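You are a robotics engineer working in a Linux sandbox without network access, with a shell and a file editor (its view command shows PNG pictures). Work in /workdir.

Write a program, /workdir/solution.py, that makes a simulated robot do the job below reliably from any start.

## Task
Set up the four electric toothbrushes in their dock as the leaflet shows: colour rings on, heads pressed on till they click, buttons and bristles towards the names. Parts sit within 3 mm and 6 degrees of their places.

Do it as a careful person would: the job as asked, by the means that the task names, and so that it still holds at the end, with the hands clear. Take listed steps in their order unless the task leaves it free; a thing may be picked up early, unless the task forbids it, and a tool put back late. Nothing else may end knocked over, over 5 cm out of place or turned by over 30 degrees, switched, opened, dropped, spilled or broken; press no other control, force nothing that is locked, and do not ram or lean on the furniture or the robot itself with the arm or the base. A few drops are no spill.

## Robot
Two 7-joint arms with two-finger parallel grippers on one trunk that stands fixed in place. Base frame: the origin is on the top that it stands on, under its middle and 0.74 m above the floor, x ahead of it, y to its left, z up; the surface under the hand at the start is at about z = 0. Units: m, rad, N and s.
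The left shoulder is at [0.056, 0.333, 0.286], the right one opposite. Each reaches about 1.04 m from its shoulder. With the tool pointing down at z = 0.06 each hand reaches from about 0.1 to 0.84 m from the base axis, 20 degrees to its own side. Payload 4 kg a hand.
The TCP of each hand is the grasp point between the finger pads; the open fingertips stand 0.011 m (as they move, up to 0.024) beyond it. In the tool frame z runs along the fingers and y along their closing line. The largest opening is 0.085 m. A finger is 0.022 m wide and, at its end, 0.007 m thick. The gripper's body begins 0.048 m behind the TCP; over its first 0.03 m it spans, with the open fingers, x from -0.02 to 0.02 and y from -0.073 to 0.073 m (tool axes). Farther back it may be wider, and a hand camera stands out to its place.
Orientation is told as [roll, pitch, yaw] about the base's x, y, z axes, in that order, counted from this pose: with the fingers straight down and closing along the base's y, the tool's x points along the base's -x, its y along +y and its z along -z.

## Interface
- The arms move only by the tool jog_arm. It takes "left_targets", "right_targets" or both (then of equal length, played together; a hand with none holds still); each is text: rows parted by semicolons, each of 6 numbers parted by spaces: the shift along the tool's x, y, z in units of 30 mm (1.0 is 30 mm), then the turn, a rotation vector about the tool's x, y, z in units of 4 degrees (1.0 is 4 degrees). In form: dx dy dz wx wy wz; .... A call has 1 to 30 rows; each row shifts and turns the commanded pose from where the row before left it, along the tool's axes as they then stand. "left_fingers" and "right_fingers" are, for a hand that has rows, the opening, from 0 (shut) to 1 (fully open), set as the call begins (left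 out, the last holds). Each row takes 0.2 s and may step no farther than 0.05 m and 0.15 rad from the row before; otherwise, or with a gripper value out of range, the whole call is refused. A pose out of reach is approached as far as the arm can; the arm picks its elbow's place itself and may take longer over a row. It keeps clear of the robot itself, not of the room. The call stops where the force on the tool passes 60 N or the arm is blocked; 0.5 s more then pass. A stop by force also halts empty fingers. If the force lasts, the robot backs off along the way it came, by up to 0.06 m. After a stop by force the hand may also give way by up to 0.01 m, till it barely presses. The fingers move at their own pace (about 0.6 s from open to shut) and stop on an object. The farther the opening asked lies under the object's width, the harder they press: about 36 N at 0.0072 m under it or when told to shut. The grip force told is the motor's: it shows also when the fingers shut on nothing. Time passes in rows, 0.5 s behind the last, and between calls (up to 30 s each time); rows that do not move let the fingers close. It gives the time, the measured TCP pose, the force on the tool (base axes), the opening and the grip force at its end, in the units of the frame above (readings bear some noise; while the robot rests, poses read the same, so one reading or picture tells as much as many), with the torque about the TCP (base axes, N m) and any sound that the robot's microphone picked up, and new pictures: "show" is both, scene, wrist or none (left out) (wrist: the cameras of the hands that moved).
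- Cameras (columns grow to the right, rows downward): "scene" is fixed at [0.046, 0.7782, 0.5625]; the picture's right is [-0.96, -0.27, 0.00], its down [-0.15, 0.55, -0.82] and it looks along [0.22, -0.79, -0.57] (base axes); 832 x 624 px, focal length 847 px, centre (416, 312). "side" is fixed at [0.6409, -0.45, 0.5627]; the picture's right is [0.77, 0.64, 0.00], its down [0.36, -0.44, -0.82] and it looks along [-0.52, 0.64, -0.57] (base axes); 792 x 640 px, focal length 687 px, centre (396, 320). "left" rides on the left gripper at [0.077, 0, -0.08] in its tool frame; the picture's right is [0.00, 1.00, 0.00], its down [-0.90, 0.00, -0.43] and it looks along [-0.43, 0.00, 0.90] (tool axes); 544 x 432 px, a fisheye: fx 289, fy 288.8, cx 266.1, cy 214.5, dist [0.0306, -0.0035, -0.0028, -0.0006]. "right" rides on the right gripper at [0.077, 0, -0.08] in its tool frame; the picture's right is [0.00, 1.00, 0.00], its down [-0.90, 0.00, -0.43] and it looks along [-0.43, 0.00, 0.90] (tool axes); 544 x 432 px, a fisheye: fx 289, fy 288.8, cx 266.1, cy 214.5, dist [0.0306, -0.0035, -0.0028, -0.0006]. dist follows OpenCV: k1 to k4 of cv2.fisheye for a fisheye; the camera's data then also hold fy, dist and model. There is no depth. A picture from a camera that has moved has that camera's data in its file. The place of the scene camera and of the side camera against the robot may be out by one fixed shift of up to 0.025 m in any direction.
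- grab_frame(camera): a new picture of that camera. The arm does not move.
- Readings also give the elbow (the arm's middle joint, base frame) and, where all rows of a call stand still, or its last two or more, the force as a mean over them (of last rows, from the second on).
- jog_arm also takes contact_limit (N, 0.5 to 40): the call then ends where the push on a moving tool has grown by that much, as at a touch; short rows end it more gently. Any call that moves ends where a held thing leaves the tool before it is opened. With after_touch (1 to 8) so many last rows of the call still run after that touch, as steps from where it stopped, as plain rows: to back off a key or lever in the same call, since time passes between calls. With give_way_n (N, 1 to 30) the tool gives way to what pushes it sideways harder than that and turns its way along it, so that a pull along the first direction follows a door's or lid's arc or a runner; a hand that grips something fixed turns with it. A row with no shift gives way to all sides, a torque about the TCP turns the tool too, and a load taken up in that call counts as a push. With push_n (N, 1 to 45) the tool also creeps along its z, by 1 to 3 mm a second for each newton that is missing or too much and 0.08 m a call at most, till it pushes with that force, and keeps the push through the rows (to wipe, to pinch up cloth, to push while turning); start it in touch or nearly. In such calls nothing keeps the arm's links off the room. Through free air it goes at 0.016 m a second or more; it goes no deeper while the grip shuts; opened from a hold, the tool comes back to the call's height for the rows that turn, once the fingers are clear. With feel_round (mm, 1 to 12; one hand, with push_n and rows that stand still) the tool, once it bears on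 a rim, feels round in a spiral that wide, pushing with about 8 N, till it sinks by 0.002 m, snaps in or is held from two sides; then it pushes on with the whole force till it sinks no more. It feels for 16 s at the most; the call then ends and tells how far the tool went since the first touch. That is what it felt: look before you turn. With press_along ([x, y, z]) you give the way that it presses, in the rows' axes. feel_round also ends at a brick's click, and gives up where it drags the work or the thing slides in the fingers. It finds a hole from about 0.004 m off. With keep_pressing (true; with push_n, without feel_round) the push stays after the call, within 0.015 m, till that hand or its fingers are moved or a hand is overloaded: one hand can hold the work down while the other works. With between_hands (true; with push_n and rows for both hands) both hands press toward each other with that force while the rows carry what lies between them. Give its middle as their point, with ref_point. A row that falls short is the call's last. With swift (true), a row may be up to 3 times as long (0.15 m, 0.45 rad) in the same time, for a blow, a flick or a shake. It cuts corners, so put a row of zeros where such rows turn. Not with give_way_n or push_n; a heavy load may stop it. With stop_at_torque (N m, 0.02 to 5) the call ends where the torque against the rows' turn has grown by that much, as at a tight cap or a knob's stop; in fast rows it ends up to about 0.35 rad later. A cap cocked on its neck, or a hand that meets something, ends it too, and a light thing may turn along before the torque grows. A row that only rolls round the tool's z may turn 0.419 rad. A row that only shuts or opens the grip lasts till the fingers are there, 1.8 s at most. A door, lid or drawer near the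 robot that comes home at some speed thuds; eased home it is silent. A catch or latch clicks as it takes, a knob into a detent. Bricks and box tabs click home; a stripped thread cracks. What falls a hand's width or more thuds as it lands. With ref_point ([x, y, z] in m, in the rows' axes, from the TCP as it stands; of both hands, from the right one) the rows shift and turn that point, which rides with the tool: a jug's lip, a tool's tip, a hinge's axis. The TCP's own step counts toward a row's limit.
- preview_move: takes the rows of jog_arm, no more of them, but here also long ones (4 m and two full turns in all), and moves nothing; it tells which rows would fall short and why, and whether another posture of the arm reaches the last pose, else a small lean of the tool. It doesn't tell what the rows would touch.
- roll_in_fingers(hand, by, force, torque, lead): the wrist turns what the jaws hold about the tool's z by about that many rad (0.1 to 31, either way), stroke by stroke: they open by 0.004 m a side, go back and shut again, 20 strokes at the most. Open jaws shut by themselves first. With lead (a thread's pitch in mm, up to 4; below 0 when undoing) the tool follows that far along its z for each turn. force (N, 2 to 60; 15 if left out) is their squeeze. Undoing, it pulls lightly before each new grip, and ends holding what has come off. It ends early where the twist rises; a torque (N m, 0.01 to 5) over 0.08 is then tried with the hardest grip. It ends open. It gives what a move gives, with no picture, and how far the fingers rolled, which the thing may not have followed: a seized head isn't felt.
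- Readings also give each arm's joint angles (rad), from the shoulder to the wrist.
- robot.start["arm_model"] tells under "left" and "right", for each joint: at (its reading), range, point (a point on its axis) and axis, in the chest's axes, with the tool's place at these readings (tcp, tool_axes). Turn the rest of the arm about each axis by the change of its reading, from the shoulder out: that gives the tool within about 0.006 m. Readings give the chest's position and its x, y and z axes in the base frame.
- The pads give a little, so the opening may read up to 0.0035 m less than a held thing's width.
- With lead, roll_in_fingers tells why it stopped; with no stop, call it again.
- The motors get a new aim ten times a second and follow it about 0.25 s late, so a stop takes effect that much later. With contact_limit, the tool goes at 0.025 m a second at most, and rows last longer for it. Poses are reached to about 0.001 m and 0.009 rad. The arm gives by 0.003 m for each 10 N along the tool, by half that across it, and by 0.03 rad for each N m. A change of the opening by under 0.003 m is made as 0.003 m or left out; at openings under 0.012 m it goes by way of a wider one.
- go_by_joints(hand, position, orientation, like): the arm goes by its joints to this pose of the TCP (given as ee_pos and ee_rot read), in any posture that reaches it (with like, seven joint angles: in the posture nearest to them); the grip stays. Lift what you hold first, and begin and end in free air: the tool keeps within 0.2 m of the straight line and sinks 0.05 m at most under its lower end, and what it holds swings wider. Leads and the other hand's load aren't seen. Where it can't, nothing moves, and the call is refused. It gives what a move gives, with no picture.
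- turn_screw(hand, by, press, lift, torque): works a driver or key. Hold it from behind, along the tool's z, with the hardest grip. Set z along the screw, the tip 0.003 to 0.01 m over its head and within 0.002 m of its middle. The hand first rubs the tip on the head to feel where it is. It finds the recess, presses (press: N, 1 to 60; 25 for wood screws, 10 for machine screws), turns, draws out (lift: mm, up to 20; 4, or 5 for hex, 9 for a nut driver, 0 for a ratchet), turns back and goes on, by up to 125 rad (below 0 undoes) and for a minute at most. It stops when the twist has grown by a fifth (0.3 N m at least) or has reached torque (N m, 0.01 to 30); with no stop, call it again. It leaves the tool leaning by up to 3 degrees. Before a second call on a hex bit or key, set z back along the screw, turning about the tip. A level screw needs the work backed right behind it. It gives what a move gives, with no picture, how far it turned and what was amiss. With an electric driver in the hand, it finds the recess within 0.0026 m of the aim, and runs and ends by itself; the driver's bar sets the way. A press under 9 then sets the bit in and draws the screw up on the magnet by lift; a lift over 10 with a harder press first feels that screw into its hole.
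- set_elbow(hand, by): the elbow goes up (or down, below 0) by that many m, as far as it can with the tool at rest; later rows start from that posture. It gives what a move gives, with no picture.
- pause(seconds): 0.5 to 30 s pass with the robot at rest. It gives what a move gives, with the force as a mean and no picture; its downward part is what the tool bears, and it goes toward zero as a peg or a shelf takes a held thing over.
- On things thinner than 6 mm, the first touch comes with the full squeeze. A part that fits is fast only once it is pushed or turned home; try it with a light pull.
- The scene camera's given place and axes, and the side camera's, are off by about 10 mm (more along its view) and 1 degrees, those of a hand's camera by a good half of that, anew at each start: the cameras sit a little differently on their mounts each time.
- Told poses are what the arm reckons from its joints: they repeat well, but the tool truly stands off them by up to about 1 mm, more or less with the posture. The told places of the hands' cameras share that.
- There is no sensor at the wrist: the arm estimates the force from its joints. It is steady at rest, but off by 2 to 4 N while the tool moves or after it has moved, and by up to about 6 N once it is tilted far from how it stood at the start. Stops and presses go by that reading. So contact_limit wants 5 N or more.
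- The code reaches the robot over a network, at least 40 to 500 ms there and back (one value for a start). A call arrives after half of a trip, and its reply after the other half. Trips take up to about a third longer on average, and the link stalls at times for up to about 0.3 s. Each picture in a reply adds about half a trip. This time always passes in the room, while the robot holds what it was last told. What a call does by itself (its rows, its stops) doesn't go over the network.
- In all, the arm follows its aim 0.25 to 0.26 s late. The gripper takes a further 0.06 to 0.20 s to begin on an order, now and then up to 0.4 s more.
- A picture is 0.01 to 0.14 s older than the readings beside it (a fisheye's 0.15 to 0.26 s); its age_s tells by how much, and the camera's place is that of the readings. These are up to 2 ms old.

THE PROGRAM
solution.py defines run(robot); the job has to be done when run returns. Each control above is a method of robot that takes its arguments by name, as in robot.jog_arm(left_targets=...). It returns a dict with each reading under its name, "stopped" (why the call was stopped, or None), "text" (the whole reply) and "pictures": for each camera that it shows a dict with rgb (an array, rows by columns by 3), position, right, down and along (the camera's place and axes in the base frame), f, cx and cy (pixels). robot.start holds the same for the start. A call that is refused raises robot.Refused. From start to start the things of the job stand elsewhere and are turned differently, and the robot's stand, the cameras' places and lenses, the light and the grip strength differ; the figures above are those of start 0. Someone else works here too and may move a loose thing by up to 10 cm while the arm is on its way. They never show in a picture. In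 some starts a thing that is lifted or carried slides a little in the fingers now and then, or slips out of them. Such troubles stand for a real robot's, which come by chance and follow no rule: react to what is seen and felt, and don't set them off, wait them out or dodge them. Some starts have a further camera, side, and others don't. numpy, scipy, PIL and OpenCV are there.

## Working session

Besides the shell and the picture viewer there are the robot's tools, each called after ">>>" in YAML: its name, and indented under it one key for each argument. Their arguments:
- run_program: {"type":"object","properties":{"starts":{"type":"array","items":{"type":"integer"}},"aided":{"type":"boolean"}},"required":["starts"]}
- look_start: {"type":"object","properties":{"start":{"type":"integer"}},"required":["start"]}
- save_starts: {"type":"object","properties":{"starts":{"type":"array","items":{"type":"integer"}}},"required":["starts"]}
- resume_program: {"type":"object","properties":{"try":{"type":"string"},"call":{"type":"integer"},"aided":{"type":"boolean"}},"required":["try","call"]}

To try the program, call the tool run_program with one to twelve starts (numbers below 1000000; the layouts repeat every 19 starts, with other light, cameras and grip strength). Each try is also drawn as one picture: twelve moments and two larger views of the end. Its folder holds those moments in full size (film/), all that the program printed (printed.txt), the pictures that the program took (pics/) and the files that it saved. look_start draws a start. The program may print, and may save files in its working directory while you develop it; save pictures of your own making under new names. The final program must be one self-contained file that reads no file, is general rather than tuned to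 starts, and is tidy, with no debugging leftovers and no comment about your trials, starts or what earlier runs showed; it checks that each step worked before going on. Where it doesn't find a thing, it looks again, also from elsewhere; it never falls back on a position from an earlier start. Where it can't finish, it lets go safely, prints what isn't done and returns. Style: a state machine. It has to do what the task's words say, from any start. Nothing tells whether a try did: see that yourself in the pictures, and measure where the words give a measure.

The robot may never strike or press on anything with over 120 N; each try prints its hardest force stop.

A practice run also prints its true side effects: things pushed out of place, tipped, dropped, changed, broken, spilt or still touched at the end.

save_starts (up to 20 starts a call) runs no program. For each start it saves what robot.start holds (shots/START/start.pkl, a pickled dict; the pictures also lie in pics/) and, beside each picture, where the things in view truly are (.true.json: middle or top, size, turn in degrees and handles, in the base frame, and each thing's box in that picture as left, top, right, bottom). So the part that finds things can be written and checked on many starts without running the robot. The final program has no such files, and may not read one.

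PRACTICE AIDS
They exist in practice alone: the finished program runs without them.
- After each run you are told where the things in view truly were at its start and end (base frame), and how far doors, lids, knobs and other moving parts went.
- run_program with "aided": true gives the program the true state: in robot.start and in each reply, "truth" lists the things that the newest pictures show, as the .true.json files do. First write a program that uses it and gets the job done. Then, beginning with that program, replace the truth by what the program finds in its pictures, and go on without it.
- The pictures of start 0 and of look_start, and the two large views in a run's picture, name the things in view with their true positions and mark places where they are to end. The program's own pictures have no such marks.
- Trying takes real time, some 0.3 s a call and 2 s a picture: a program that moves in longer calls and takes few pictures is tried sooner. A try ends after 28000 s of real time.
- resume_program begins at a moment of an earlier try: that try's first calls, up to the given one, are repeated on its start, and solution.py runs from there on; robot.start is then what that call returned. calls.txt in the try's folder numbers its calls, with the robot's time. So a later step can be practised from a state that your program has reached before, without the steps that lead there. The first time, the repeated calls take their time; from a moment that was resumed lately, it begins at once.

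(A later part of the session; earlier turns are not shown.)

```bash
cd /workdir; cat src/e_fit.py src/f_find.py
```

```text
# ---------------------------------------------------------------- fitting shapes to edges
#
# An outline is a table with one row per edge point, in the thing's own frame: the point, the direction
# across the edge as seen from the eye, and the shade (1: darker outside, -1: brighter outside, 0: either).

def crease(eye, points, along, outward, shade):
    """The outline of an edge that is fixed on the thing."""
    across = unit(np.cross(along, points - eye))
    across *= np.sign((across * outward).sum(-1))[:, None]
    return np.column_stack([points, across, np.full(len(points), shade)])


def rim(eye, middle, radius, shade=0, count=32, facing=UP):
    """The edge round a cylinder's end, as far as the cylinder itself does not hide it."""
    spokes = circle(count) @ frame_along(facing).T
    points = middle + radius * spokes
    seen = (((eye - points) * spokes).sum(-1) > 0) | ((eye - middle) @ facing > 0)
    return crease(eye, points, np.cross(facing, spokes), spokes, shade)[seen]


def line(eye, start, end, outward, shade=0, count=20):
    return crease(eye, np.linspace(start, end, count), np.subtract(end, start), outward, shade)


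def flanks(eye, profile, heights, shade=0):
    """The silhouette of a turned body whose profile is given as rows of height and radius."""
    levels, radii = np.transpose(profile)
    radius = np.interp(heights, levels, radii)
    slope = (np.interp(heights + 0.001, levels, radii) - np.interp(heights - 0.001, levels, radii)) / 0.002
    cosine = (radius + slope * (eye[2] - heights)) / max(length(eye[:2]), 1e-6)
    seen = np.abs(cosine) < 0.97
    angle = math.atan2(eye[1], eye[0]) + np.outer([1, -1], np.arccos(cosine[seen])).ravel()
    radius, slope, heights = (np.tile(values[seen], 2) for values in (radius, slope, heights))
    across = unit(np.column_stack([np.cos(angle), np.sin(angle), -slope]))
    return np.column_stack([radius * np.cos(angle), radius * np.sin(angle), heights, across, np.full(len(angle), shade)])


class Edges:
    """The edges that one picture shows near a thing's outline."""

    def __init__(self, view, outline, pose, reach, cover):
        position, axes = pose
        table = outline((view.place - position) @ axes)
        points, across = position + table[:, :3] @ axes.T, table[:, 3:6] @ axes.T
        pixels = view.project(points)
        seen = view.shows(pixels, 4)
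        if outline is not finger_outline:
            seen &= ~view.gripper.hides(view.place, points + 0.001 * across)
        if cover:
            seen &= ~cover.hides(view.place, points)
        points, across, pixels, shade = points[seen], across[seen], pixels[seen], table[seen, 6]
        normal = (view.project(points + 1e-4 * across) - pixels) / 1e-4
        self.view, self.points, self.pixels, self.normal = view, points, pixels, unit(normal)
        self.gain = across * length(normal)[:, None]
        self.offset, self.strength = self._search(shade, reach)
        self.found = self.strength > 0.45

    def _search(self, shade, reach):
        steps = np.arange(-reach - 1, reach + 1.01, 0.25)
        colours = self.view.sample(self.view.light, self.pixels[:, None] + self.normal[:, None] * steps[:, None])
        fall = colours[:, :-4] - colours[:, 4:]
        strength = np.where(shade[:, None] == 0, length(fall), shade[:, None] * fall.sum(-1) / math.sqrt(3))
        left, middle, right, steps = strength[:, :-2], strength[:, 1:-1], strength[:, 2:], steps[3:-3]
        peaks = np.where((middle >= left) & (middle > right), middle, 0) * 7 / (colours[:, 3:-3].mean(-1) + 0.004) ** 0.75
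        best = (np.sqrt(np.abs(peaks)) * np.sign(peaks) * np.exp(-0.5 * (steps / reach) ** 2)).argmax(1)
        left, middle, right, peak = (values[np.arange(len(best)), best] for values in (left, middle, right, peaks))
        return steps[best] + 0.125 * (left - right) / np.minimum(left - 2 * middle + right, -1e-6), peak

    def pose_columns(self, pivot, frame):
        """How the outline moves in the picture as the thing shifts and turns along the frame's axes."""
        return np.column_stack([self.gain @ frame, np.cross(self.points - pivot, self.gain) @ frame])


def solve(columns, offsets, spread, gone, scale):
    """The robust least squares step, under a prior of that spread from which the estimate has gone so far."""
    step = np.zeros(len(spread))
    for width in (4 * scale, 2 * scale, scale, scale, scale):
        weight = 1 / (1 + ((offsets - columns @ step) / width) ** 2) ** 2
        information = columns.T @ (columns * weight[:, None]) + np.diag(spread ** -2.0)
        step = np.linalg.solve(information, columns.T @ (weight * offsets) - gone / spread ** 2)
    return step, information


class Fit:
    """A thing's pose, refined on the edges in some pictures.

    spread tells how far the first guess may be off: shifts and turns along the frame's axes, about the pivot.
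    """

    def __init__(self, outline, pose, views, spread, reach=4.0, cover=None, frame=np.eye(3), pivot=None):
        position, axes = pose
        pivot = position if pivot is None else pivot
        gone = np.zeros(6)
        self.pose = pose
        for reach in np.geomspace(reach, 1.5, 5):
            edges = [Edges(view, outline, self.pose, reach, cover) for view in views]
            found = np.concatenate([e.found for e in edges])
            columns = np.concatenate([e.pose_columns(pivot + frame @ gone[:3], frame) for e in edges])
            offsets = np.concatenate([e.offset for e in edges])
            step, information = solve(columns[found], offsets[found], np.array(spread), gone, 0.4 * reach)
            gone += step
            spin = turn(frame @ gone[3:])
            self.pose = pivot + frame @ gone[:3] + spin @ (position - pivot), spin @ axes
        self.agrees = found & (np.abs(offsets - columns @ step) < 0.8)
        self.count = int(self.agrees.sum())
        self.strength = np.sqrt(np.concatenate([e.strength for e in edges])[self.agrees]).sum()
        self.shown = len(found)
        self.support = self.count / max(self.shown, 1)
        self.doubt = np.sqrt(np.diag(np.linalg.inv(information)))
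        self.edges, self.change = edges, gone


def sight_fingers(views):
    """Finds how a camera is shifted on its hand, from where its pictures show the open fingertips."""
    view = copy.copy(views[0])
    view.light = np.median([each.light for each in views], 0)
    tips, axes = compose(view.tool, (OPEN_TIP, np.eye(3)))
    guesses = grid([-0.005, 0, 0.005], [-0.005, 0, 0.005], [0])
    fits = [Fit(finger_outline, (view.tool[0] + axes @ guess, axes), [view], (0.008,) * 3 + (0.012,) * 3, 9, None,
                axes, tips + axes @ guess) for guess in guesses]
    best = np.argmax([fit.strength for fit in fits])
    view.hand.mount = view.hand.mount[0] - guesses[best] - fits[best].change[:3], view.hand.mount[1]


def calibrate(views, outline, pose, reach):
    """Finds how the cameras are turned about the fingertips, and the pose of a thing that they show on the table."""
    hands = list({view.hand.side: view.hand for view in views}.values())
    spread = np.array([0.02, 0.02, 0.0005, 0.001, 0.001, 0.1] + [0.012] * 3 * len(hands))
    for reach in np.geomspace(reach, 1.5, 7):
        columns, offsets = [], []
        for view in views:
            edges = Edges(view, outline, pose, reach, None)
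            mount = -edges.pose_columns(*compose(view.tool, (OPEN_TIP, np.eye(3))))[:, 3:]
            block = [edges.pose_columns(pose[0], np.eye(3))] + [mount * (hand is view.hand) for hand in hands]
            columns.append(np.hstack(block)[edges.found])
            offsets.append(edges.offset[edges.found])
        gone = np.concatenate([[0, 0, pose[0][2], *turn_of(pose[1] @ about_z(-yaw_of(pose[1])))[:2], 0]]
                              + [turn_of(hand.mount[1]) for hand in hands])
        step, _ = solve(np.concatenate(columns) / 3, np.concatenate(offsets) / 3, spread, gone, 0.4 * reach / 3)
        pose = pose[0] + step[:3], turn(step[3:6]) @ pose[1]
        for hand, change in zip(hands, step[6:].reshape(-1, 3)):
            hand.mount = hand.mount[0], turn(change) @ hand.mount[1]
    return pose


def finger_outline(eye):
    """The end and the far side of each open finger's pad."""
    corners = [np.array([-0.0114, side * 0.043, 0.0105]) for side in (1, -1)]
    return np.concatenate([line(eye, corner + (0.004, 0, 0), corner + (0.017, 0, 0), UP, -1, 10) for corner in corners]
                          + [line(eye, corner - 0.005 * UP, corner - 0.02 * UP, (-1, 0, 0), -1, 10) for corner in corners])


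def dock_outline(eye):
    parts = [rim(eye, dot, 0.0047, count=12) for dot in DOTS]
    for top in SOCKETS + UP * (RIM_TOP - DOCK_TOP):
        parts += [rim(eye, top, 0.0186, 1), rim(eye, top, 0.0142, -1)]
    return np.concatenate(parts)


def slab_outline(eye, half, corner, height, shade=1):
    """The silhouette of a flat block with rounded corners."""
    spokes = np.concatenate([circle(24), np.repeat(circle(4), 14, 0)]).round(9)
    slide = np.where(spokes == 0, np.append(np.zeros(24), np.tile(np.linspace(-1, 1, 14), 4))[:, None], np.sign(spokes))
    points = slide * [half[0] - corner, half[1] - corner, 0] + corner * spokes
    points[:, 2] = np.where(((eye - points) * spokes).sum(-1) > 0, 0.3 * height, 0.9 * height)
    return crease(eye, points, np.cross(UP, spokes), spokes, shade)


def dock_body_outline(eye):
    return slab_outline(eye, DOCK_HALF, 0.027, DOCK_TOP)


def handle_outline(eye):
    return np.concatenate([flanks(eye, HANDLE_PROFILE, np.arange(0.006, 0.137, 0.004)),
                           flanks(eye, ((0, 0.002), (1, 0.002)), np.linspace(0.155, 0.167, 6)),
                           rim(eye, UP * 0.001, 0.0133, facing=-UP),
                           rim(eye, UP * SHOULDER, 0.009, count=24),
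                           rim(eye, UP * NECK_TOP, 0.0046, count=12)])


def panel_outline(eye):
    """The edges of the grey panel and the button on a handle's front."""
    spokes = apply(about_z(np.linspace(-PANEL_ANGLE, PANEL_ANGLE, 8)), FRONT)
    around = np.cross(UP, spokes)
    heights = np.linspace(PANEL_FOOT + 0.004, PANEL_TOP - 0.004, 14)
    edges = [crease(eye, 0.0136 * spokes[i] + np.outer(heights, UP), UP, around[i], 0) for i in (0, -1)]
    edges += [crease(eye, 0.0136 * spokes[1:-1] + UP * z, around[1:-1], UP, 0) for z in (PANEL_FOOT, PANEL_TOP)]
    table = np.concatenate(edges + [rim(eye, BUTTON, BUTTON_RADIUS, count=10, facing=FRONT)])
    sight = eye - table[:, :3]
    ahead = (unit(table[:, :2]) * sight[:, :2]).sum(1)
    return table[(ahead > 0.2 * length(sight)) & (ahead > np.sqrt(0.7 * length(sight)) * length(sight[:, :2]))]


def ring_outline(eye):
    """A ring's silhouette and the edge of its hole; from near by, the edges that its bright top has as well."""
    spokes = circle(28)
    near = spokes @ eye > RING_OUTER

    def edge(radius, height, where, shade=0):
        return crease(eye, radius * spokes + height * UP, np.cross(UP, spokes), spokes, shade)[where]

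    edges = [edge(RING_OUTER, RING_HEIGHT, ~near), edge(RING_INNER, RING_HEIGHT, near), edge(RING_OUTER, 0, near),
             edge(RING_INNER, RING_HEIGHT, ~near, -1),
             flanks(eye, ((0, RING_OUTER), (1, RING_OUTER)), np.linspace(0.002, 0.006, 3))]
    if length(eye) < 0.16:
        through = length(RING_INNER * spokes[:, :2] + eye[:2] * RING_HEIGHT / eye[2]) < RING_INNER - 0.001
        edges += [edge(RING_OUTER, RING_HEIGHT, spokes @ eye > 0.6 * length(eye[:2]), 1), edge(RING_INNER, 0, through)]
    return np.concatenate(edges)


def head_outline(eye):
    disc = UP * DISC_AT
    return np.concatenate([flanks(eye, HEAD_PROFILE, np.arange(0.002, 0.056, 0.003)),
                           rim(eye, UP * 0.0005, 0.007, facing=-UP),
                           rim(eye, disc - 0.003 * FRONT, 0.0062, count=20, facing=-FRONT),
                           rim(eye, disc + 0.0035 * FRONT, DISC_RADIUS, count=20, facing=FRONT),
                           rim(eye, disc + 0.011 * FRONT, 0.006, count=20, facing=FRONT)])


def holder_outline(eye):
    return slab_outline(eye, HOLDER_HALF, 0.018, HOLDER_TOP)


def leaflet_outline(eye):
    """The leaflet's frame lies in the middle of its lower edge."""
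    slope = np.array([0, LEAFLET_DEPTH, LEAFLET_TOP])
    corner = np.array([LEAFLET_HALF, 0, 0.002])
    sides = [line(eye, corner * (side, 1, 1), corner * (side, 1, 1) + 0.5 * slope, (side, 0, 0), 1) for side in (1, -1)]
    return np.concatenate(sides + [line(eye, corner * (-1, 1, 1), corner, FRONT, 1, count=40)])


# ---------------------------------------------------------------- finding things

CELL = 0.005
CELLS = grid(np.arange(-60, 200) * CELL, np.arange(-200, 200) * CELL, [0.0]).reshape(260, 400, 3)
FLAT = (0.01, 0.01, 0.0003, 0.002, 0.002, 0.1)


def cell_of(points):
    """The row and column of the cell under each point."""
    index = np.rint((points[..., :2] - CELLS[0, 0, :2]) / CELL).astype(int)
    return tuple(np.moveaxis(np.clip(index, 0, np.array(CELLS.shape[:2]) - 1), -1, 0))


def top_view(views, colour, height):
    """For each cell, the share of the pictures that show that colour there, and how many show it at all."""
    points = CELLS + height * UP
    total, count = np.zeros((2,) + CELLS.shape[:2], np.float32)
    for view in views:
        seen = view.sees(points)
        total[seen] += view.likeness(points[seen], colour)
        count += seen
    return (total + 0.02) / (count + 0.1), count


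def match(zones, span):
    """The pose on the table at which each zone (image, x from, x to, y from, y to) lies best on its image."""
    half = int(max(max(map(abs, bounds)) for _, *bounds in zones) * 1.2 / CELL) + 2
    offsets = grid(*[np.arange(-half, half + 1) * CELL] * 2, [0.0]).reshape(2 * half + 1, -1, 3)
    best = (0.0, None)
    for yaw in np.arange(0, span, math.radians(5)):
        x, y, _ = np.moveaxis(offsets @ about_z(yaw), -1, 0)
        score = 1.0
        for image, left, right, near, far in zones:
            kernel = ((x >= left) & (x <= right) & (y >= near) & (y <= far)).astype(np.float32)
            score = score * cv2.filter2D(image, -1, kernel / kernel.sum(), borderType=cv2.BORDER_CONSTANT)
        if score.max() > best[0]:
            best = float(score.max()), (CELLS.reshape(-1, 3)[score.argmax()], about_z(yaw))
    return best


def find_slab(views, colour, half, height):
    """A flat block of that colour with table round it; its pose is known but for a half turn."""
    inside, table = top_view(views, colour, height)[0], top_view(views, "table", height)[0]
    around = 0.25 + 0.75 * table
    x, y = half
    score, pose = match([(inside, 0.012 - x, 0, 0.007 - y, y - 0.007), (inside, 0, x - 0.012, 0.007 - y, y - 0.007),
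                         (around, -x, x, y + 0.006, y + 0.02), (around, -x, x, -y - 0.02, -y - 0.006),
                         (around, x + 0.005, x + 0.02, -y, y), (around, -x - 0.02, -x - 0.005, -y, y)], math.pi)
    return pose if score > 0.04 else None


def find_dock(views, cover, calibrating=False):
    pose = find_slab(views, "white", DOCK_HALF, DOCK_TOP)
    if pose is None:
        return None
    if calibrating:
        pose = calibrate(views, dock_body_outline, pose, 14)
    else:
        pose = Fit(dock_body_outline, pose, views, FLAT, 10, cover).pose
    fit = max((Fit(dock_outline, (pose[0], pose[1] @ about_z(half_turn)), views, FLAT, 3, cover)
               for half_turn in (0, math.pi)), key=lambda fit: fit.support)
    if fit.support < 0.4 or fit.count < 60:
        return None
    return calibrate(views, dock_outline, fit.pose, 3) if calibrating else fit.pose


def find_holder(views, cover):
    pose = find_slab(views, "wood", HOLDER_HALF, HOLDER_TOP)
    fit = pose and Fit(holder_outline, pose, views, FLAT, 6, cover)
    return fit.pose if fit and fit.support > 0.35 else None


def find_leaflet(views, cover):
    paper, table = top_view(views, "white", 0.0)[0], 0.1 + 0.9 * top_view(views, "table", 0.0)[0]
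    x = LEAFLET_HALF
    score, pose = match([(paper, 0.01 - x, -x / 2, 0.006, 0.06), (paper, x / 2, x - 0.01, 0.006, 0.06),
                         (table, -x, 0, -0.02, -0.005), (table, 0, x, -0.02, -0.005),
                         (table, x + 0.01, x + 0.04, -0.02, 0.02), (table, -x - 0.04, -x - 0.01, -0.02, 0.02)],
                        2 * math.pi)
    fit = pose and Fit(leaflet_outline, pose, views, FLAT, 12, cover)
    return fit.pose if fit and score > 0.04 and fit.support > 0.3 else None


def find_wall(table, leaflet):
    """The table's straight edge behind the leaflet: the way towards it, and its distance from the origin."""
    ways = apply(about_z(np.radians(np.arange(-30.0, 31))), leaflet[1][:, 1])
    reach = CELLS[table][::3] @ ways.T
    far = np.percentile(reach, 99.8, axis=0)
    best = (reach > far - 0.04).sum(0).argmax()
    return ways[best], far[best]


def disc(radius):
    return cv2.getStructuringElement(cv2.MORPH_ELLIPSE, (2 * round(radius / CELL) + 1,) * 2)


def largest_patch(mask):
    labels, _ = ndimage.label(cv2.morphologyEx(mask.astype(np.uint8), cv2.MORPH_OPEN, disc(0.01)))
    return labels == 1 + np.bincount(labels.ravel(), minlength=2)[1:].argmax()


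def hull_of(mask):
    corners = cv2.convexHull(cv2.findNonZero(mask.astype(np.uint8)))
    return cv2.fillConvexPoly(np.zeros(mask.shape, np.uint8), corners, 1) > 0
```

```bash
cd /workdir; cat src/g_parts.py
```

```text
# ---------------------------------------------------------------- the parts

YAWS = np.radians(np.arange(0, 360, 15))
STEEP_PITCHES = np.radians([0, -15, 15, -30, 30, -45, 45, -60, 60])
FLAT_PITCHES = np.radians([-45, 45, -55, 55, -65, 65, -75, 75, -90, 90])


def probe_table(*groups):
    """Probes as colours and rows of point, offset across the line of sight, and weight (below 0: not that colour)."""
    rows = [(colour, [*point, aside, weight]) for colour, points, offsets, weight in groups
            for point in points for aside in offsets]
    return np.array([colour for colour, _ in rows]), np.array([row for _, row in rows])


def on_axis(*heights):
    return np.outer(heights, UP)


class Part:
    """One of the things to be put in place; pose is where it was last seen.

    Each kind tells: bulk (capsules along its axis: from, to, radius), the height and width at which it is held,
    the heights to hold it at when it lies, how deep the pads bite and how far the fingers open for it, the height of its seat over the socket's floor,
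    how far above the seat it can still be stuck (entry) or is surely in (snug), and the cost of each twist in it.
    """

    rolls = (0.0,)
    worth_a_look = False

    def __init__(self, slot):
        self.slot = slot
        self.pose = None
        self.lost = True
        self.tries = 0

    def settle(self, pose):
        """Notes the part at a new place."""
        self.pose, self.lost = pose, False
        self.views = []

    def gripped(self):
        """Notes that the fingers have shut on the part."""

    def released(self, pose):
        self.pose = pose

    @property
    def radius(self):
        return self.bulk[0][2]

    @property
    def middle(self):
        return self.pose[0] + self.hold / 2 * self.pose[1][:, 2]

    @property
    def upright(self):
        return self.pose[1][2, 2] > 0.9

    def capsules(self, pose):
        return [(pose[0] + low * pose[1][:, 2], pose[0] + high * pose[1][:, 2], radius)
                for low, high, radius in self.bulk]

    def solid(self, pose):
        space = Space()
        for capsule in self.capsules(pose):
            space.add_capsule(*capsule)
        return space

    def spheres(self, pose):
        return np.array([[*centre, radius + 0.004] for start, end, radius in self.capsules(pose)
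                         for centre in np.linspace(start, end, 2 + int(length(end - start) / 0.015))])

    def resemblance(self, views, positions, axes, cover=None, alone=True):
        """How much the pictures look as if the part were at each pose, and how much of it they show, summed.

        With alone, its colour beside the pose counts against it.
        """
        colours, table = self.probes
        points = positions[:, None] + table[:, :3] @ inverse(axes)
        inside, outside = np.maximum(table[:, 4], 0), np.maximum(-table[:, 4], 0) * alone
        total, shown = np.zeros((2, len(positions)))
        for view in views:
            probes = points + table[:, 3:4] * unit(np.cross(points - view.place, axes[..., None, :, 2]))
            seen, like = view.sees(probes), np.zeros(probes.shape[:2])
            if cover:
                seen &= ~cover.hides(view.place, probes.reshape(-1, 3)).reshape(seen.shape)
            score = 1.0
            for colour in set(colours):
                mine = colours == colour
                like[:, mine] = view.likeness(probes[:, mine], colour) * seen[:, mine]
                score = score * (like @ (inside * mine)) / (seen @ (inside * mine) + 1e-6)
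            share = seen @ inside / inside.sum()
            total += share * score * (1 - like @ outside / np.maximum(seen @ outside, 1))
            shown += share
        return total, shown

    def standing(self):
        """The ways that the part can stand on a spot, as offset and axes."""
        return [(np.zeros(3), about_z(roll)) for roll in self.rolls]

    def lying(self):
        """The ways that the part can lie with its first probe over a spot."""
        frames = [about_z(yaw) @ about_y(math.pi / 2) @ about_z(roll) for yaw in YAWS for roll in self.rolls[::2]]
        return [(self.radius * UP - axes @ self.probes[1][0, :3] * (1, 1, 0), axes) for axes in frames]

    def grips(self):
        """The tool's poses in the part's frame, in rows by yaw, and the cost of each."""
        up = self.pose[1][2]
        if self.upright:
            choices = YAWS, STEEP_PITCHES, [self.hold]
        else:
            choices = YAWS + math.atan2(up[1], up[0]), FLAT_PITCHES, self.lying_holds
        yaw, pitch, hold = grid(*choices).T.reshape(3, len(YAWS), -1)
        axes = tool_axes(yaw, pitch)
        ahead, aside, down = np.moveaxis(up @ axes, -1, 0)
        spare = (self.hold if self.upright else self.radius) - 0.002
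        share = np.minimum(spare / (0.011 * np.abs(ahead) + self.bite * np.abs(down) + 1e-9), 1)
        pad = np.stack([-0.011 * (1 - share) * np.sign(ahead.round(1)), 0 * share, 0.0235 - self.bite * share], -1)
        position = hold[..., None] * UP - apply(axes, pad)
        body = hand_spheres(self.opening)
        body = body[body[:, 2] < -0.05]
        centres = position[..., None, :] + body[:, :3] @ inverse(axes)
        clear = self.solid((np.zeros(3), np.eye(3))).distance(centres) > body[:, 3]
        usable = (np.abs(aside) < 0.2) & (down < -0.45) & clear.all(-1)
        return (position, axes), np.where(usable, 2.0 * np.abs(pitch) + (hold != hold[0, 0]), np.inf)


class Handle(Part):
    bulk = ((0.0135, 0.115, 0.0135), (0.115, 0.138, 0.0105), (0.138, 0.167, 0.004))
    hold, width, bite, opening = 0.111, 0.0256, 0.0065, 0.042
    lying_holds, play = (0.111, 0.058, 0.015), (0.008, 0.035, 0)
    seat, entry, snug = 0.0, RIM_TOP - DOCK_TOP, 0.006
    twists = np.where(YAWS == 0, 0, 6 + np.abs(wrap(YAWS)))
    outline = staticmethod(handle_outline)

    def __init__(self, slot):
        super().__init__(slot)
        colour = BRUSHES[slot][0]
        self.name = colour + " handle"
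        self.telltale = PANEL_STEPS[colour]
        self.probes = probe_table((colour, on_axis(0.118, 0.130, 0.105, 0.022, 0.010), [0], 1),
                                  (colour, on_axis(0.045, 0.080), [-0.009, 0.009], 0.5),
                                  (colour, on_axis(0.020, 0.060, 0.110), [-0.021, 0.021], -1))

    def settle(self, pose):
        super().settle(pose)
        self.yaw_doubt = math.inf
        self.votes = np.zeros(len(YAWS))
        self.looks = 0

    def released(self, pose):
        """Its front is to be checked again where it now stands."""
        self.pose, self.looks = pose, 0
        self.yaw_doubt += 0.08
        self.votes *= min(1, 4 / max(self.votes.max(), 1))

    @property
    def worth_a_look(self):
        return self.upright and self.yaw_doubt > math.radians(2) and self.looks < 5

    def read_front(self, view, position, cover):
        """Takes in what a picture, which shows the handle at that position, tells of the way that it faces."""
        self.votes += self._votes(view, position, cover)
        best, distance = self.votes.argmax(), length(view.place - position - BUTTON[2] * self.pose[1][:, 2])
        if self.votes[best] < 3:
            self.yaw_doubt = math.inf
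        if self.votes[best] < 3 or distance > 0.43:
            return
        if self.votes[best] > self.votes[[-1, 0, 1]].max() + 1 or math.isinf(self.yaw_doubt):
            self._spin(YAWS[best])
            self.votes, self.yaw_doubt = np.roll(self.votes, -best), 0.15
        axes = self.pose[1]
        fit = Fit(lambda eye: np.concatenate([handle_outline(eye), panel_outline(eye)]), (position, axes), [view],
                  (0.001, 0.001, 0.001, 0.003, 0.003, 0.15), 1 / distance, cover, axes)
        panel = Fit(panel_outline, fit.pose, [view], (1e-5,) * 6, 1.5, cover)
        if panel.count >= 8 and panel.support > 0.55:
            spin, doubt = fit.change[5], math.hypot(fit.doubt[5], 0.01)
            share = self.yaw_doubt ** 2 / (self.yaw_doubt ** 2 + doubt ** 2)
            self._spin(share * spin)
            self.yaw_doubt = max(doubt * math.sqrt(share), abs(spin) * min(share, 1 - share), 0.015)

    def _spin(self, angle):
        self.pose = self.pose[0], self.pose[1] @ about_z(angle)

    def _votes(self, view, position, cover):
        """For each turn of the handle, how much the picture speaks for a panel there."""
        spokes = apply(self.pose[1] @ about_z(np.radians(np.arange(0, 360, 5))), FRONT)
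        points = position + 0.0135 * spokes[:, None] + np.outer([PANEL_TOP - 0.005, PANEL_TOP + 0.005], self.pose[1][:, 2])
        sight = view.place - points[:, 0]
        head_on = (unit(sight) * spokes).sum(1)
        hidden = cover.hides(view.place, points.reshape(-1, 3)).reshape(points.shape[:2]) | ~view.sees(points)
        plain = ~hidden.any(1) & (head_on > max(0.45 * head_on.max(), 0.14))
        weight = plain * np.clip(0.5 * head_on / length(sight), 0, 1) ** 2
        contrast = (view.tints(points[:, 0]) - view.tints(points[:, 1])) @ self.telltale
        return ndimage.convolve1d(weight * np.clip(4 * (contrast - 1), -1, 1), np.ones(15), mode="wrap")[::3]


class Ring(Part):
    bulk = ((0.0039, 0.0041, RING_OUTER),)
    hold, width, bite, opening = 0.006, 0.0164, 0.0065, 0.030
    lying_holds, play = (RING_HEIGHT / 2,), (0.008, 0.07, 0)
    seat, entry, snug = SHOULDER, SHAFT_TOP - SHOULDER, 0.004
    twists = np.zeros(len(YAWS))
    yaw_doubt = 0.0
    outline = staticmethod(ring_outline)

    def __init__(self, slot):
        super().__init__(slot)
        colour = BRUSHES[slot][1]
        self.name = colour + " ring"
        self.probes = probe_table((colour, 0.0072 * circle(8) + 0.006 * UP, [0], 1),
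                                  (colour, 0.018 * circle(8) + 0.004 * UP, [0], -1))


class Head(Part):
    bulk = ((0.007, 0.060, 0.007), (0.068, 0.070, 0.0085))
    hold, width, bite, opening = DISC_AT, 0.0132, 0.0085, 0.026
    lying_holds, play = (0.018, 0.036), (0.05, 0.04, 0.15)
    seat, entry, snug = NECK_TOP, SHAFT_TOP - NECK_TOP, 0.017
    twists = np.where(YAWS == 0, 0, np.inf)
    rolls = YAWS[::3]
    outline = staticmethod(head_outline)
    probes = probe_table(("bristle", on_axis(DISC_AT + 0.001) + 0.008 * FRONT, [-0.002, 0.002], 2),
                         ("white", on_axis(DISC_AT + 0.003), [-0.002, 0.002], 1),
                         ("white", on_axis(0.025, 0.050), [0], 0.5),
                         ("bristle", on_axis(DISC_AT) - 0.003 * FRONT, [-0.018, 0.018], -1))

    def __init__(self, slot):
        super().__init__(slot)
        self.name = f"head of the {BRUSHES[slot][0]} brush"
        self.pressed = self.home = False

    def settle(self, pose):
        super().settle(pose)
        self.yaw_doubt = 0.3

    def gripped(self):
        self.pressed = self.home = False

    def released(self, pose):
        self.pose = raised(pose, HEAD_LOOSE * (not self.pressed and pose[0][2] > SHOULDER))

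    def grips(self):
        """A standing head is pinched by the edge of its disc, a lying one by its stem."""
        grips, cost = super().grips()
        return grips, cost + np.where(self.upright & (np.abs(grips[1][..., 1] @ FRONT) > 0.1), np.inf, 0)
```

```bash
cd /workdir; cat src/h_scene.py
```

```text
# ---------------------------------------------------------------- the scene

WORKPLACE = np.array([0.3, 0.0, 0.0])


def camera_mast():
    mast = Space()
    mast.add_capsule((0, 0, 0.09), (-0.17, 0, 0.8), 0.018)
    mast.add_capsule((0, 0, 0.01), (0, 0, 0.02), 0.045)
    mast.add_box((-0.0175, 0, 0.075), np.eye(3), (0.0925, 0.03, 0.025))
    return mast


class Scene:
    """What is known of the table and the things on it."""

    def __init__(self, hands):
        self.hands = hands
        self.parts = [kind(slot) for kind in (Handle, Ring, Head) for slot in range(4)]
        self.held = None
        self.dock = self.holder = self.table = None
        self.screens = camera_mast()
        self.room = Space()
        self.room.add_box((0.6, 0, 0), np.eye(3), (0.45, 1, 0.27))
        self.room.add_box((0.9, 0, 0), np.eye(3), (0.33, 1, 0.55))

    # ---- solid things

    def slabs(self):
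        """The dock and the holder, a little lower than they are, so that the fingertips may come down to them."""
        space = Space()
        for pose, half, top in ((self.dock, DOCK_HALF, DOCK_TOP), (self.holder, HOLDER_HALF, HOLDER_TOP)):
            if pose:
                space.add_box(pose[0], pose[1], (*half, top - 0.004))
        if self.dock:
            space.add_box(*compose(self.dock, (SOCKETS.mean(0), np.eye(3))), (0.105, 0.016, RIM_TOP - DOCK_TOP))
            for peg in compose(self.holder, (PEGS, np.eye(3)))[0]:
                space.add_capsule(peg, peg + 0.014 * UP, 0.003)
        return space

    def others(self, *but):
        """The parts that stand about, but for the given ones."""
        return Space(*(part.solid(part.pose) for part in self.parts if not part.lost and part not in (self.held, *but)))

    def cover(self, *but):
        """The parts, held or not, that may hide the given ones."""
        return Space(*(part.solid(part.pose) for part in self.parts if not part.lost and part not in but))

    def obstacles(self, hand, *but, resting=True):
        """All that the hand has to keep clear of, with the other arm at rest or as it stands."""
        space = Space(self.screens, self.room, self.slabs(), self.others(*but))
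        other, = (each for each in self.hands if each is not hand)
        for link in other.chain.links(other.rest if resting and not other.resting else other.joints):
            space.add_capsule(*link)
        return space

    def columns(self):
        space = Space(self.screens)
        for hand in self.hands:
            space.add_capsule(*hand.chain.links(hand.rest)[0])
        return space

    # ---- taking in pictures

    def take(self, hand):
        """The hand's newest picture, with a note of what stood in its way."""
        view = hand.view
        view.arms = Space()
        for each in self.hands:
            for link in each.chain.links(each.joints)[:4 if each is hand else 6]:
                view.arms.add_capsule(*link)
        view.screen(Space(view.arms, self.screens))
        return view

    def chart(self, views):
        """Finds the furniture, and how the cameras sit on the hands; tells whether all was found."""
        for hand in self.hands:
            sight_fingers([view for view in views if view.hand is hand])
        dock = find_dock(views, None, calibrating=True)
        leaflet, holder = find_leaflet(views, None), find_holder(views, None)
        if not (dock and leaflet and holder):
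            return False
        self.dock, self.holder = dock, holder
        slope = np.array([0, LEAFLET_DEPTH, LEAFLET_TOP])
        tilt = turn((math.atan2(LEAFLET_TOP, LEAFLET_DEPTH), 0, 0))
        self.screens = camera_mast()
        self.screens.add_box(*compose(leaflet, (slope / 2 - 0.004 * tilt[:, 2], tilt)),
                             (LEAFLET_HALF, length(slope) / 2, 0.004))
        self.screens.add_box(*compose(leaflet, (-0.1 * FRONT, np.eye(3))), (LEAFLET_HALF, 0.1, 0.004))
        for view in views:
            view.screen(Space(view.arms, self.screens))
        self._chart_room(views, leaflet)
        return True

    def _chart_room(self, views, leaflet):
        """Notes the table, the wall behind it, and whatever else covers much of it, which is taken to be tall."""
        share, count = top_view(views, "table", 0.0)
        bare = largest_patch((share * count > 0.8) & (share > 0.3))
        way, far = find_wall(bare, leaflet)
        across, behind, _ = np.moveaxis((CELLS - leaflet[0]) @ leaflet[1], -1, 0)
        tall = ~bare & (CELLS @ way > far - 0.35) & (Space(self.columns(), self.slabs()).distance(CELLS) > 0.06)
        tall &= (np.abs(across) > LEAFLET_HALF + 0.12) | (behind > 0.3)
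        tall = cv2.morphologyEx(tall.astype(np.uint8), cv2.MORPH_OPEN, disc(0.035)) > 0
        gap = ndimage.distance_transform_edt(~tall) * CELL - 0.025
        self.table = hull_of(bare) & (CELLS @ way < far - 0.02) & ~tall & (length(CELLS - WORKPLACE) < 0.6)
        self.room = Space()
        self.room.fields = [lambda points: far - 0.01 - points @ way,
                            lambda points: np.maximum(gap[cell_of(points)], points[:, 2] - 0.55)]

    def spots(self, views):
        """The places on the table, the dock and the holder where something may stand."""
        share, count = top_view(views, "table", 0.0)
        odd = cv2.dilate(((share < 0.55) & (count > 0)).astype(np.uint8), disc(0.005)) > 0
        spots = CELLS[odd & self.table]
        spots = spots[np.minimum(self.columns().distance(spots), self.columns().distance(spots + 0.08 * UP)) > 0.01]
        for pose, half, top in ((self.dock, DOCK_HALF, DOCK_TOP), (self.holder, HOLDER_HALF, HOLDER_TOP)):
            spots[(np.abs((spots - pose[0]) @ pose[1])[:, :2] < half).all(1), 2] = top
        return spots

    def locate(self, part, views, spots):
        """Looks for a lost part in the seats made for it, then standing on the spots, and last of all lying."""
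        last, found = part.pose, []
        for places, stances in self._haunts(part, views, spots):
            found += self._candidates(part, views, places, stances)
            sureness, pose = max(found, key=lambda candidate: candidate[0], default=(0, None))
            if sureness > 0.25:
                break
        if sureness > 0.12:
            part.settle(pose)
            part.views = views[-3:]
        else:
            part.pose, part.lost = last, True

    def _haunts(self, part, views, spots):
        """Where and how the part may be, as places and stances, the likeliest first."""
        last = part.pose
        if last:
            yield last[0][None], [(0, last[1] @ about_z(a)) for a in part.rolls]
        if isinstance(part, Head):
            yield compose(self.holder, (PEGS, np.eye(3)))[0], [(0, self.holder[1] @ about_z(a)) for a in (0, math.pi)]
        if isinstance(part, Handle) or self.seated(self.parts[part.slot]):
            loose = isinstance(part, Head) and not part.home
            yield self.goal(part)[0][None] + loose * HEAD_LOOSE * UP, [(0, self.dock[1] @ about_z(a)) for a in part.rolls]
        yield spots, part.standing()
        if last:
            points = spots + part.radius * UP
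            like = sum(view.likeness(points, part.probes[0][0]) * view.sees(points) for view in views)
            yield spots[np.argsort(-like)[:min(500, (like > 0.4).sum())]], part.lying()

    def _candidates(self, part, views, spots, stances):
        """The likeliest poses of the part on the spots, each with how sure it is (0 to 1)."""
        for other in self.parts:
            if type(other) is type(part) and other is not part and not other.lost:
                spots = spots[from_segment(spots, other.pose[0], other.pose[0] + other.hold * other.pose[1][:, 2]) > 0.02]

        def score(positions, axes):
            total, shown = part.resemblance(views, positions, axes)
            return total / (shown + 0.15 * len(views) + 0.1)

        scores = np.array([score(spots + offset, axes) for offset, axes in stances])
        nearby = grid(*[np.arange(-2, 3) * CELL / 4] * 2, [0.0])
        found = []
        while len(found) < 3 and scores.max(initial=0) > 0.08:
            stance, spot = np.unravel_index(scores.argmax(), scores.shape)
            offset, axes = stances[stance]
            finer = score(spots[spot] + offset + nearby, axes)
            part.settle((spots[spot] + offset + nearby[finer > 0.95 * finer.max()].mean(0), axes))
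            fit = self.fit(part, views, 0.006)
            found.append((finer.max() * fit.support, fit.pose))
            scores[:, length(spots - spots[spot]) < 0.025] = 0
        return found

    def fit(self, part, views, doubt):
        """The part's pose where it rests, as the pictures' edges tell it; a lying part may lean on something."""
        roll = 1e-4 if isinstance(part, Handle) else max(part.yaw_doubt, 1e-4)
        if part.upright:
            frame, spread = np.eye(3), (doubt, doubt, 0.0005, 0.003, 0.003, roll)
        else:
            rise = doubt if len(views) > 1 else 0.001
            frame, spread = frame_along(part.pose[1][:, 2]), (doubt, rise, doubt, 20 * rise, 20 * doubt, roll)
        nearest = min(length(view.place - part.middle) for view in views)
        return Fit(part.outline, part.pose, views, spread, np.clip(250 * doubt / nearest, 2, 10), self.cover(part),
                   frame, part.middle)

    def measure(self, part, view, doubt=0.006, stays=False):
        """Refines the part's pose, or with stays only its turn; tells whether the picture bore the part out.

        The answer is None where the picture shows too little of it to tell.
        """
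        fit = self.fit(part, [view], doubt)
        if fit.support < 0.35 or fit.count < 20:
            return False if fit.shown > 40 else None
        if not part.upright:
            part.views = part.views[-3:] + [view]
            fit = self.fit(part, part.views, doubt)
        if not stays:
            part.pose = fit.pose
        if isinstance(part, Handle) and part.upright:
            part.read_front(view, fit.pose[0], self.cover(part))
        elif isinstance(part, Head):
            part.yaw_doubt = max(fit.doubt[5], 0.06)
        return True

    def measure_dock(self, view):
        """Refines the dock's pose on one picture, or finds it anew; the answer is like that of measure."""
        fit = Fit(dock_outline, self.dock, [view], (0.004, 0.004, 0.0003, 0.001, 0.001, 0.02), 5, self.cover())
        dock = fit.pose if fit.support > 0.4 and fit.count > 30 else find_dock([view], self.cover())
        self.dock = dock or self.dock
        return True if dock else False if fit.shown > 70 else None

    def follow_slabs(self, views):
        """Finds the dock and the holder anew if the pictures show that they are not where they were."""
        if self._gone(dock_outline, self.dock, views):
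            self.dock = find_dock(views, self.cover()) or self.dock
        if self._gone(holder_outline, self.holder, views):
            self.holder = find_holder(views, self.cover()) or self.holder

    def _gone(self, outline, pose, views):
        fit = Fit(outline, pose, views, FLAT, 3, self.cover())
        return fit.support < 0.35 and fit.shown > 30

    def observe(self, view):
        """Marks the parts as lost that the picture should show but does not; tells whether all are there."""
        missing = []
        for part in self.parts:
            if not part.lost and part is not self.held and length(part.pose[0] - view.place) < 0.5:
                positions = part.pose[0] + grid([-0.003, 0, 0.003], [-0.003, 0, 0.003], [0])
                total, shown = part.resemblance([view], positions, part.pose[1], self.cover(part), alone=False)
                if shown.min() > 0.75 and (total / shown).max() < 0.12:
                    missing.append(part)
        for part in missing:
            part.lost = True
        return not missing

    # ---- goals

    def goal(self, part):
        """Where the part belongs: rings and heads go by their handle as it stands."""
        socket = compose(self.dock, (SOCKETS[part.slot], np.eye(3)))
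        if not part.seat:
            return socket
        handle = self.parts[part.slot].pose
        top = handle[0] + part.seat * handle[1][:, 2]
        return np.append(top[:2], socket[0][2] + part.seat), socket[1]

    def seated(self, part):
        if part.lost or not part.upright:
            return False
        miss = part.pose[0] - self.goal(part)[0]
        return length(miss[:2]) < 0.009 and abs(miss[2]) < part.snug

    def twist(self, part):
        return abs(wrap(yaw_of(part.pose[1]) - yaw_of(self.dock[1]))) if part.twists.any() else 0.0

    def done(self, part):
        if not self.seated(part):
            return False
        if isinstance(part, Handle):
            square = not part.worth_a_look and part.yaw_doubt < 1 and self.twist(part) < math.radians(3.5)
            return square or self.seated(self.parts[4 + part.slot])
        return isinstance(part, Ring) or part.home

    def free_spot(self):
        """A clear place on the table, handy for both arms."""
        spots = CELLS[self.table][::5]
        clear = Space(self.columns(), self.room, self.slabs(), self.others()).distance(spots + 0.05 * UP)
        return spots[(length(spots - WORKPLACE) - 5 * np.minimum(clear, 0.12)).argmin()], np.eye(3)

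    def blind(self, tools, target, *but):
        """Whether the camera of a hand at each of the tool poses fails to see the target."""
        eyes, axes = compose(tools, (CAMERA_PLACE, CAMERA_AXES))
        across, down, ahead = np.moveaxis(apply(inverse(axes), target - eyes), -1, 0)
        hidden = Space(self.columns(), self.others(*but)).hides(target, eyes.reshape(-1, 3)).reshape(down.shape)
        return hidden | (np.abs(down + 0.1 * ahead) > 0.7 * ahead) | (np.abs(across) > ahead)


# ---------------------------------------------------------------- planning

class Station:
    """Tool poses at which a hand is to work: for each its cost, its rise, and the posture at the top of that."""

    def __init__(self, hand, poses, wanted, foot, space, spheres):
        self.cost, self.rise = np.full(wanted.shape, np.inf), np.zeros(wanted.shape)
        self.top = np.zeros(wanted.shape + (7,))
        for rise, extra in ((max(CRUISE - foot, LEAST_RISE), 0), (LEAST_RISE, 2)):
            open_ = wanted & np.isinf(self.cost)
            if open_.any() and not (extra and rise == self.rise.max()):
                cost, self.top[open_] = hand.chain.stations(poses[0][open_], poses[1][open_], rise, space, spheres)
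                self.cost[open_], self.rise[open_] = cost + extra, rise


class Transfer:
    """The best way for a hand to take a part and bring it to its place, or to set it aside on the table.

    The part is to end at its stance in the goal's frame, once that is turned by one of the allowed twists.
    """

    def __init__(self, scene, hand, part, aside):
        self.hand, self.part, self.origin, self.lying = hand, part, part.pose, not part.upright
        self.opening = max(part.opening, 0.032 * self.lying)
        self.aside, self.goal, self.stance = False, scene.goal(part), (np.zeros(3), np.eye(3))
        self.twists = np.zeros(len(YAWS)) if self.lying or part.yaw_doubt > 1 else part.twists
        spheres = hand_spheres(self.opening)
        grips, cost = part.grips()
        tools = compose(part.pose, grips)
        pick = Station(hand, tools, np.isfinite(cost), part.pose[0][2], scene.obstacles(hand, part), spheres)
        cost = cost + pick.cost + 2 * scene.blind(raised(tools, 0.05), part.middle, part)
        cost += min(part.tries, 3) * np.random.default_rng(part.tries).uniform(size=cost.shape)
        if aside:
            self.set_aside(scene)
        else:
            handle, steps = scene.parts[part.slot], np.arange(len(YAWS))
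            cost = cost[:, None] + self.twists[steps - steps[:, None]][..., None]
            tools = compose(self.goal, grips)
            place = Station(hand, tools, np.isfinite(cost).any(0), self.goal[0][2], scene.obstacles(hand, part, handle),
                            spheres)
            cost = (cost + place.cost + 2 * scene.blind(raised(tools, 0.03), self.goal[0], part, handle)).min(1)
        best = np.unravel_index(cost.argmin(), cost.shape)
        self.cost = cost[best] + hand.resting
        self.grip = grips[0][best], grips[1][best]
        self.top, self.rise = pick.top[best], pick.rise[best]

    def set_aside(self, scene):
        """The part is to stand or lie on a free spot of the table as it did where it was taken."""
        self.aside, self.goal, self.twists = True, scene.free_spot(), np.zeros(len(YAWS))
        if self.lying:
            axes = self.origin[1]
            lowest = min(min(a[2], b[2]) - radius for a, b, radius in self.part.capsules((np.zeros(3), axes)))
            self.stance = -self.part.hold * 0.75 * axes[:, 2] * (1, 1, 0) - lowest * UP, axes

    def end(self, twist):
        """The part's pose at the goal."""
        return compose((self.goal[0], self.goal[1] @ about_z(twist)), self.stance)


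class Vantage:
    """The best posture for a hand's camera to see a point from; merit rates the eye's places from 0 to 1."""

    def __init__(self, scene, hand, target, merit, cover):
        self.hand = hand
        yaw, away, height, pitch = grid(YAWS, (0.11, 0.17, 0.23), (0.33, 0.38, 0.46), (-0.3, 0, 0.3)).T
        axes = tool_axes(yaw, pitch)
        eyes = target * (1, 1, 0) - away[:, None] * about_z(yaw)[..., 0] + height[:, None] * UP
        cost, postures = hand.chain.stations(eyes - axes @ CAMERA_PLACE, axes, 0.0, scene.obstacles(hand),
                                             hand_spheres(OPEN))
        askew = length(unit(target - eyes) - axes @ CAMERA_AXES[:, 2])
        cost += 8 * height + 6 * askew ** 2 - 7 * merit(eyes) + 8 * Space(cover, scene.columns()).hides(target, eyes)
        cost += 0.1 * np.abs(postures - hand.joints).sum(1) + hand.resting
        self.cost, self.posture = cost.min(), postures[cost.argmin()]


class Tamping:
    """The best way for a hand to push on the top of a head with its shut fingers."""

    def __init__(self, scene, hand, head):
        self.hand, self.part = hand, head
        yaw, pitch = grid(YAWS, STEEP_PITCHES[:5] / 1.5).T
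        axes = tool_axes(yaw, pitch)
        grips = HEAD_LENGTH * UP - FINGERTIP * axes[..., 2], axes
        station = Station(hand, compose(scene.goal(head), grips), np.full(len(yaw), True), CRUISE,
                          scene.obstacles(hand, head), hand_spheres(0))
        cost = station.cost + 8 * np.abs(pitch) + hand.resting
        best = cost.argmin()
        self.cost, self.top, self.grip = cost[best], station.top[best], (grips[0][best], axes[best])
```

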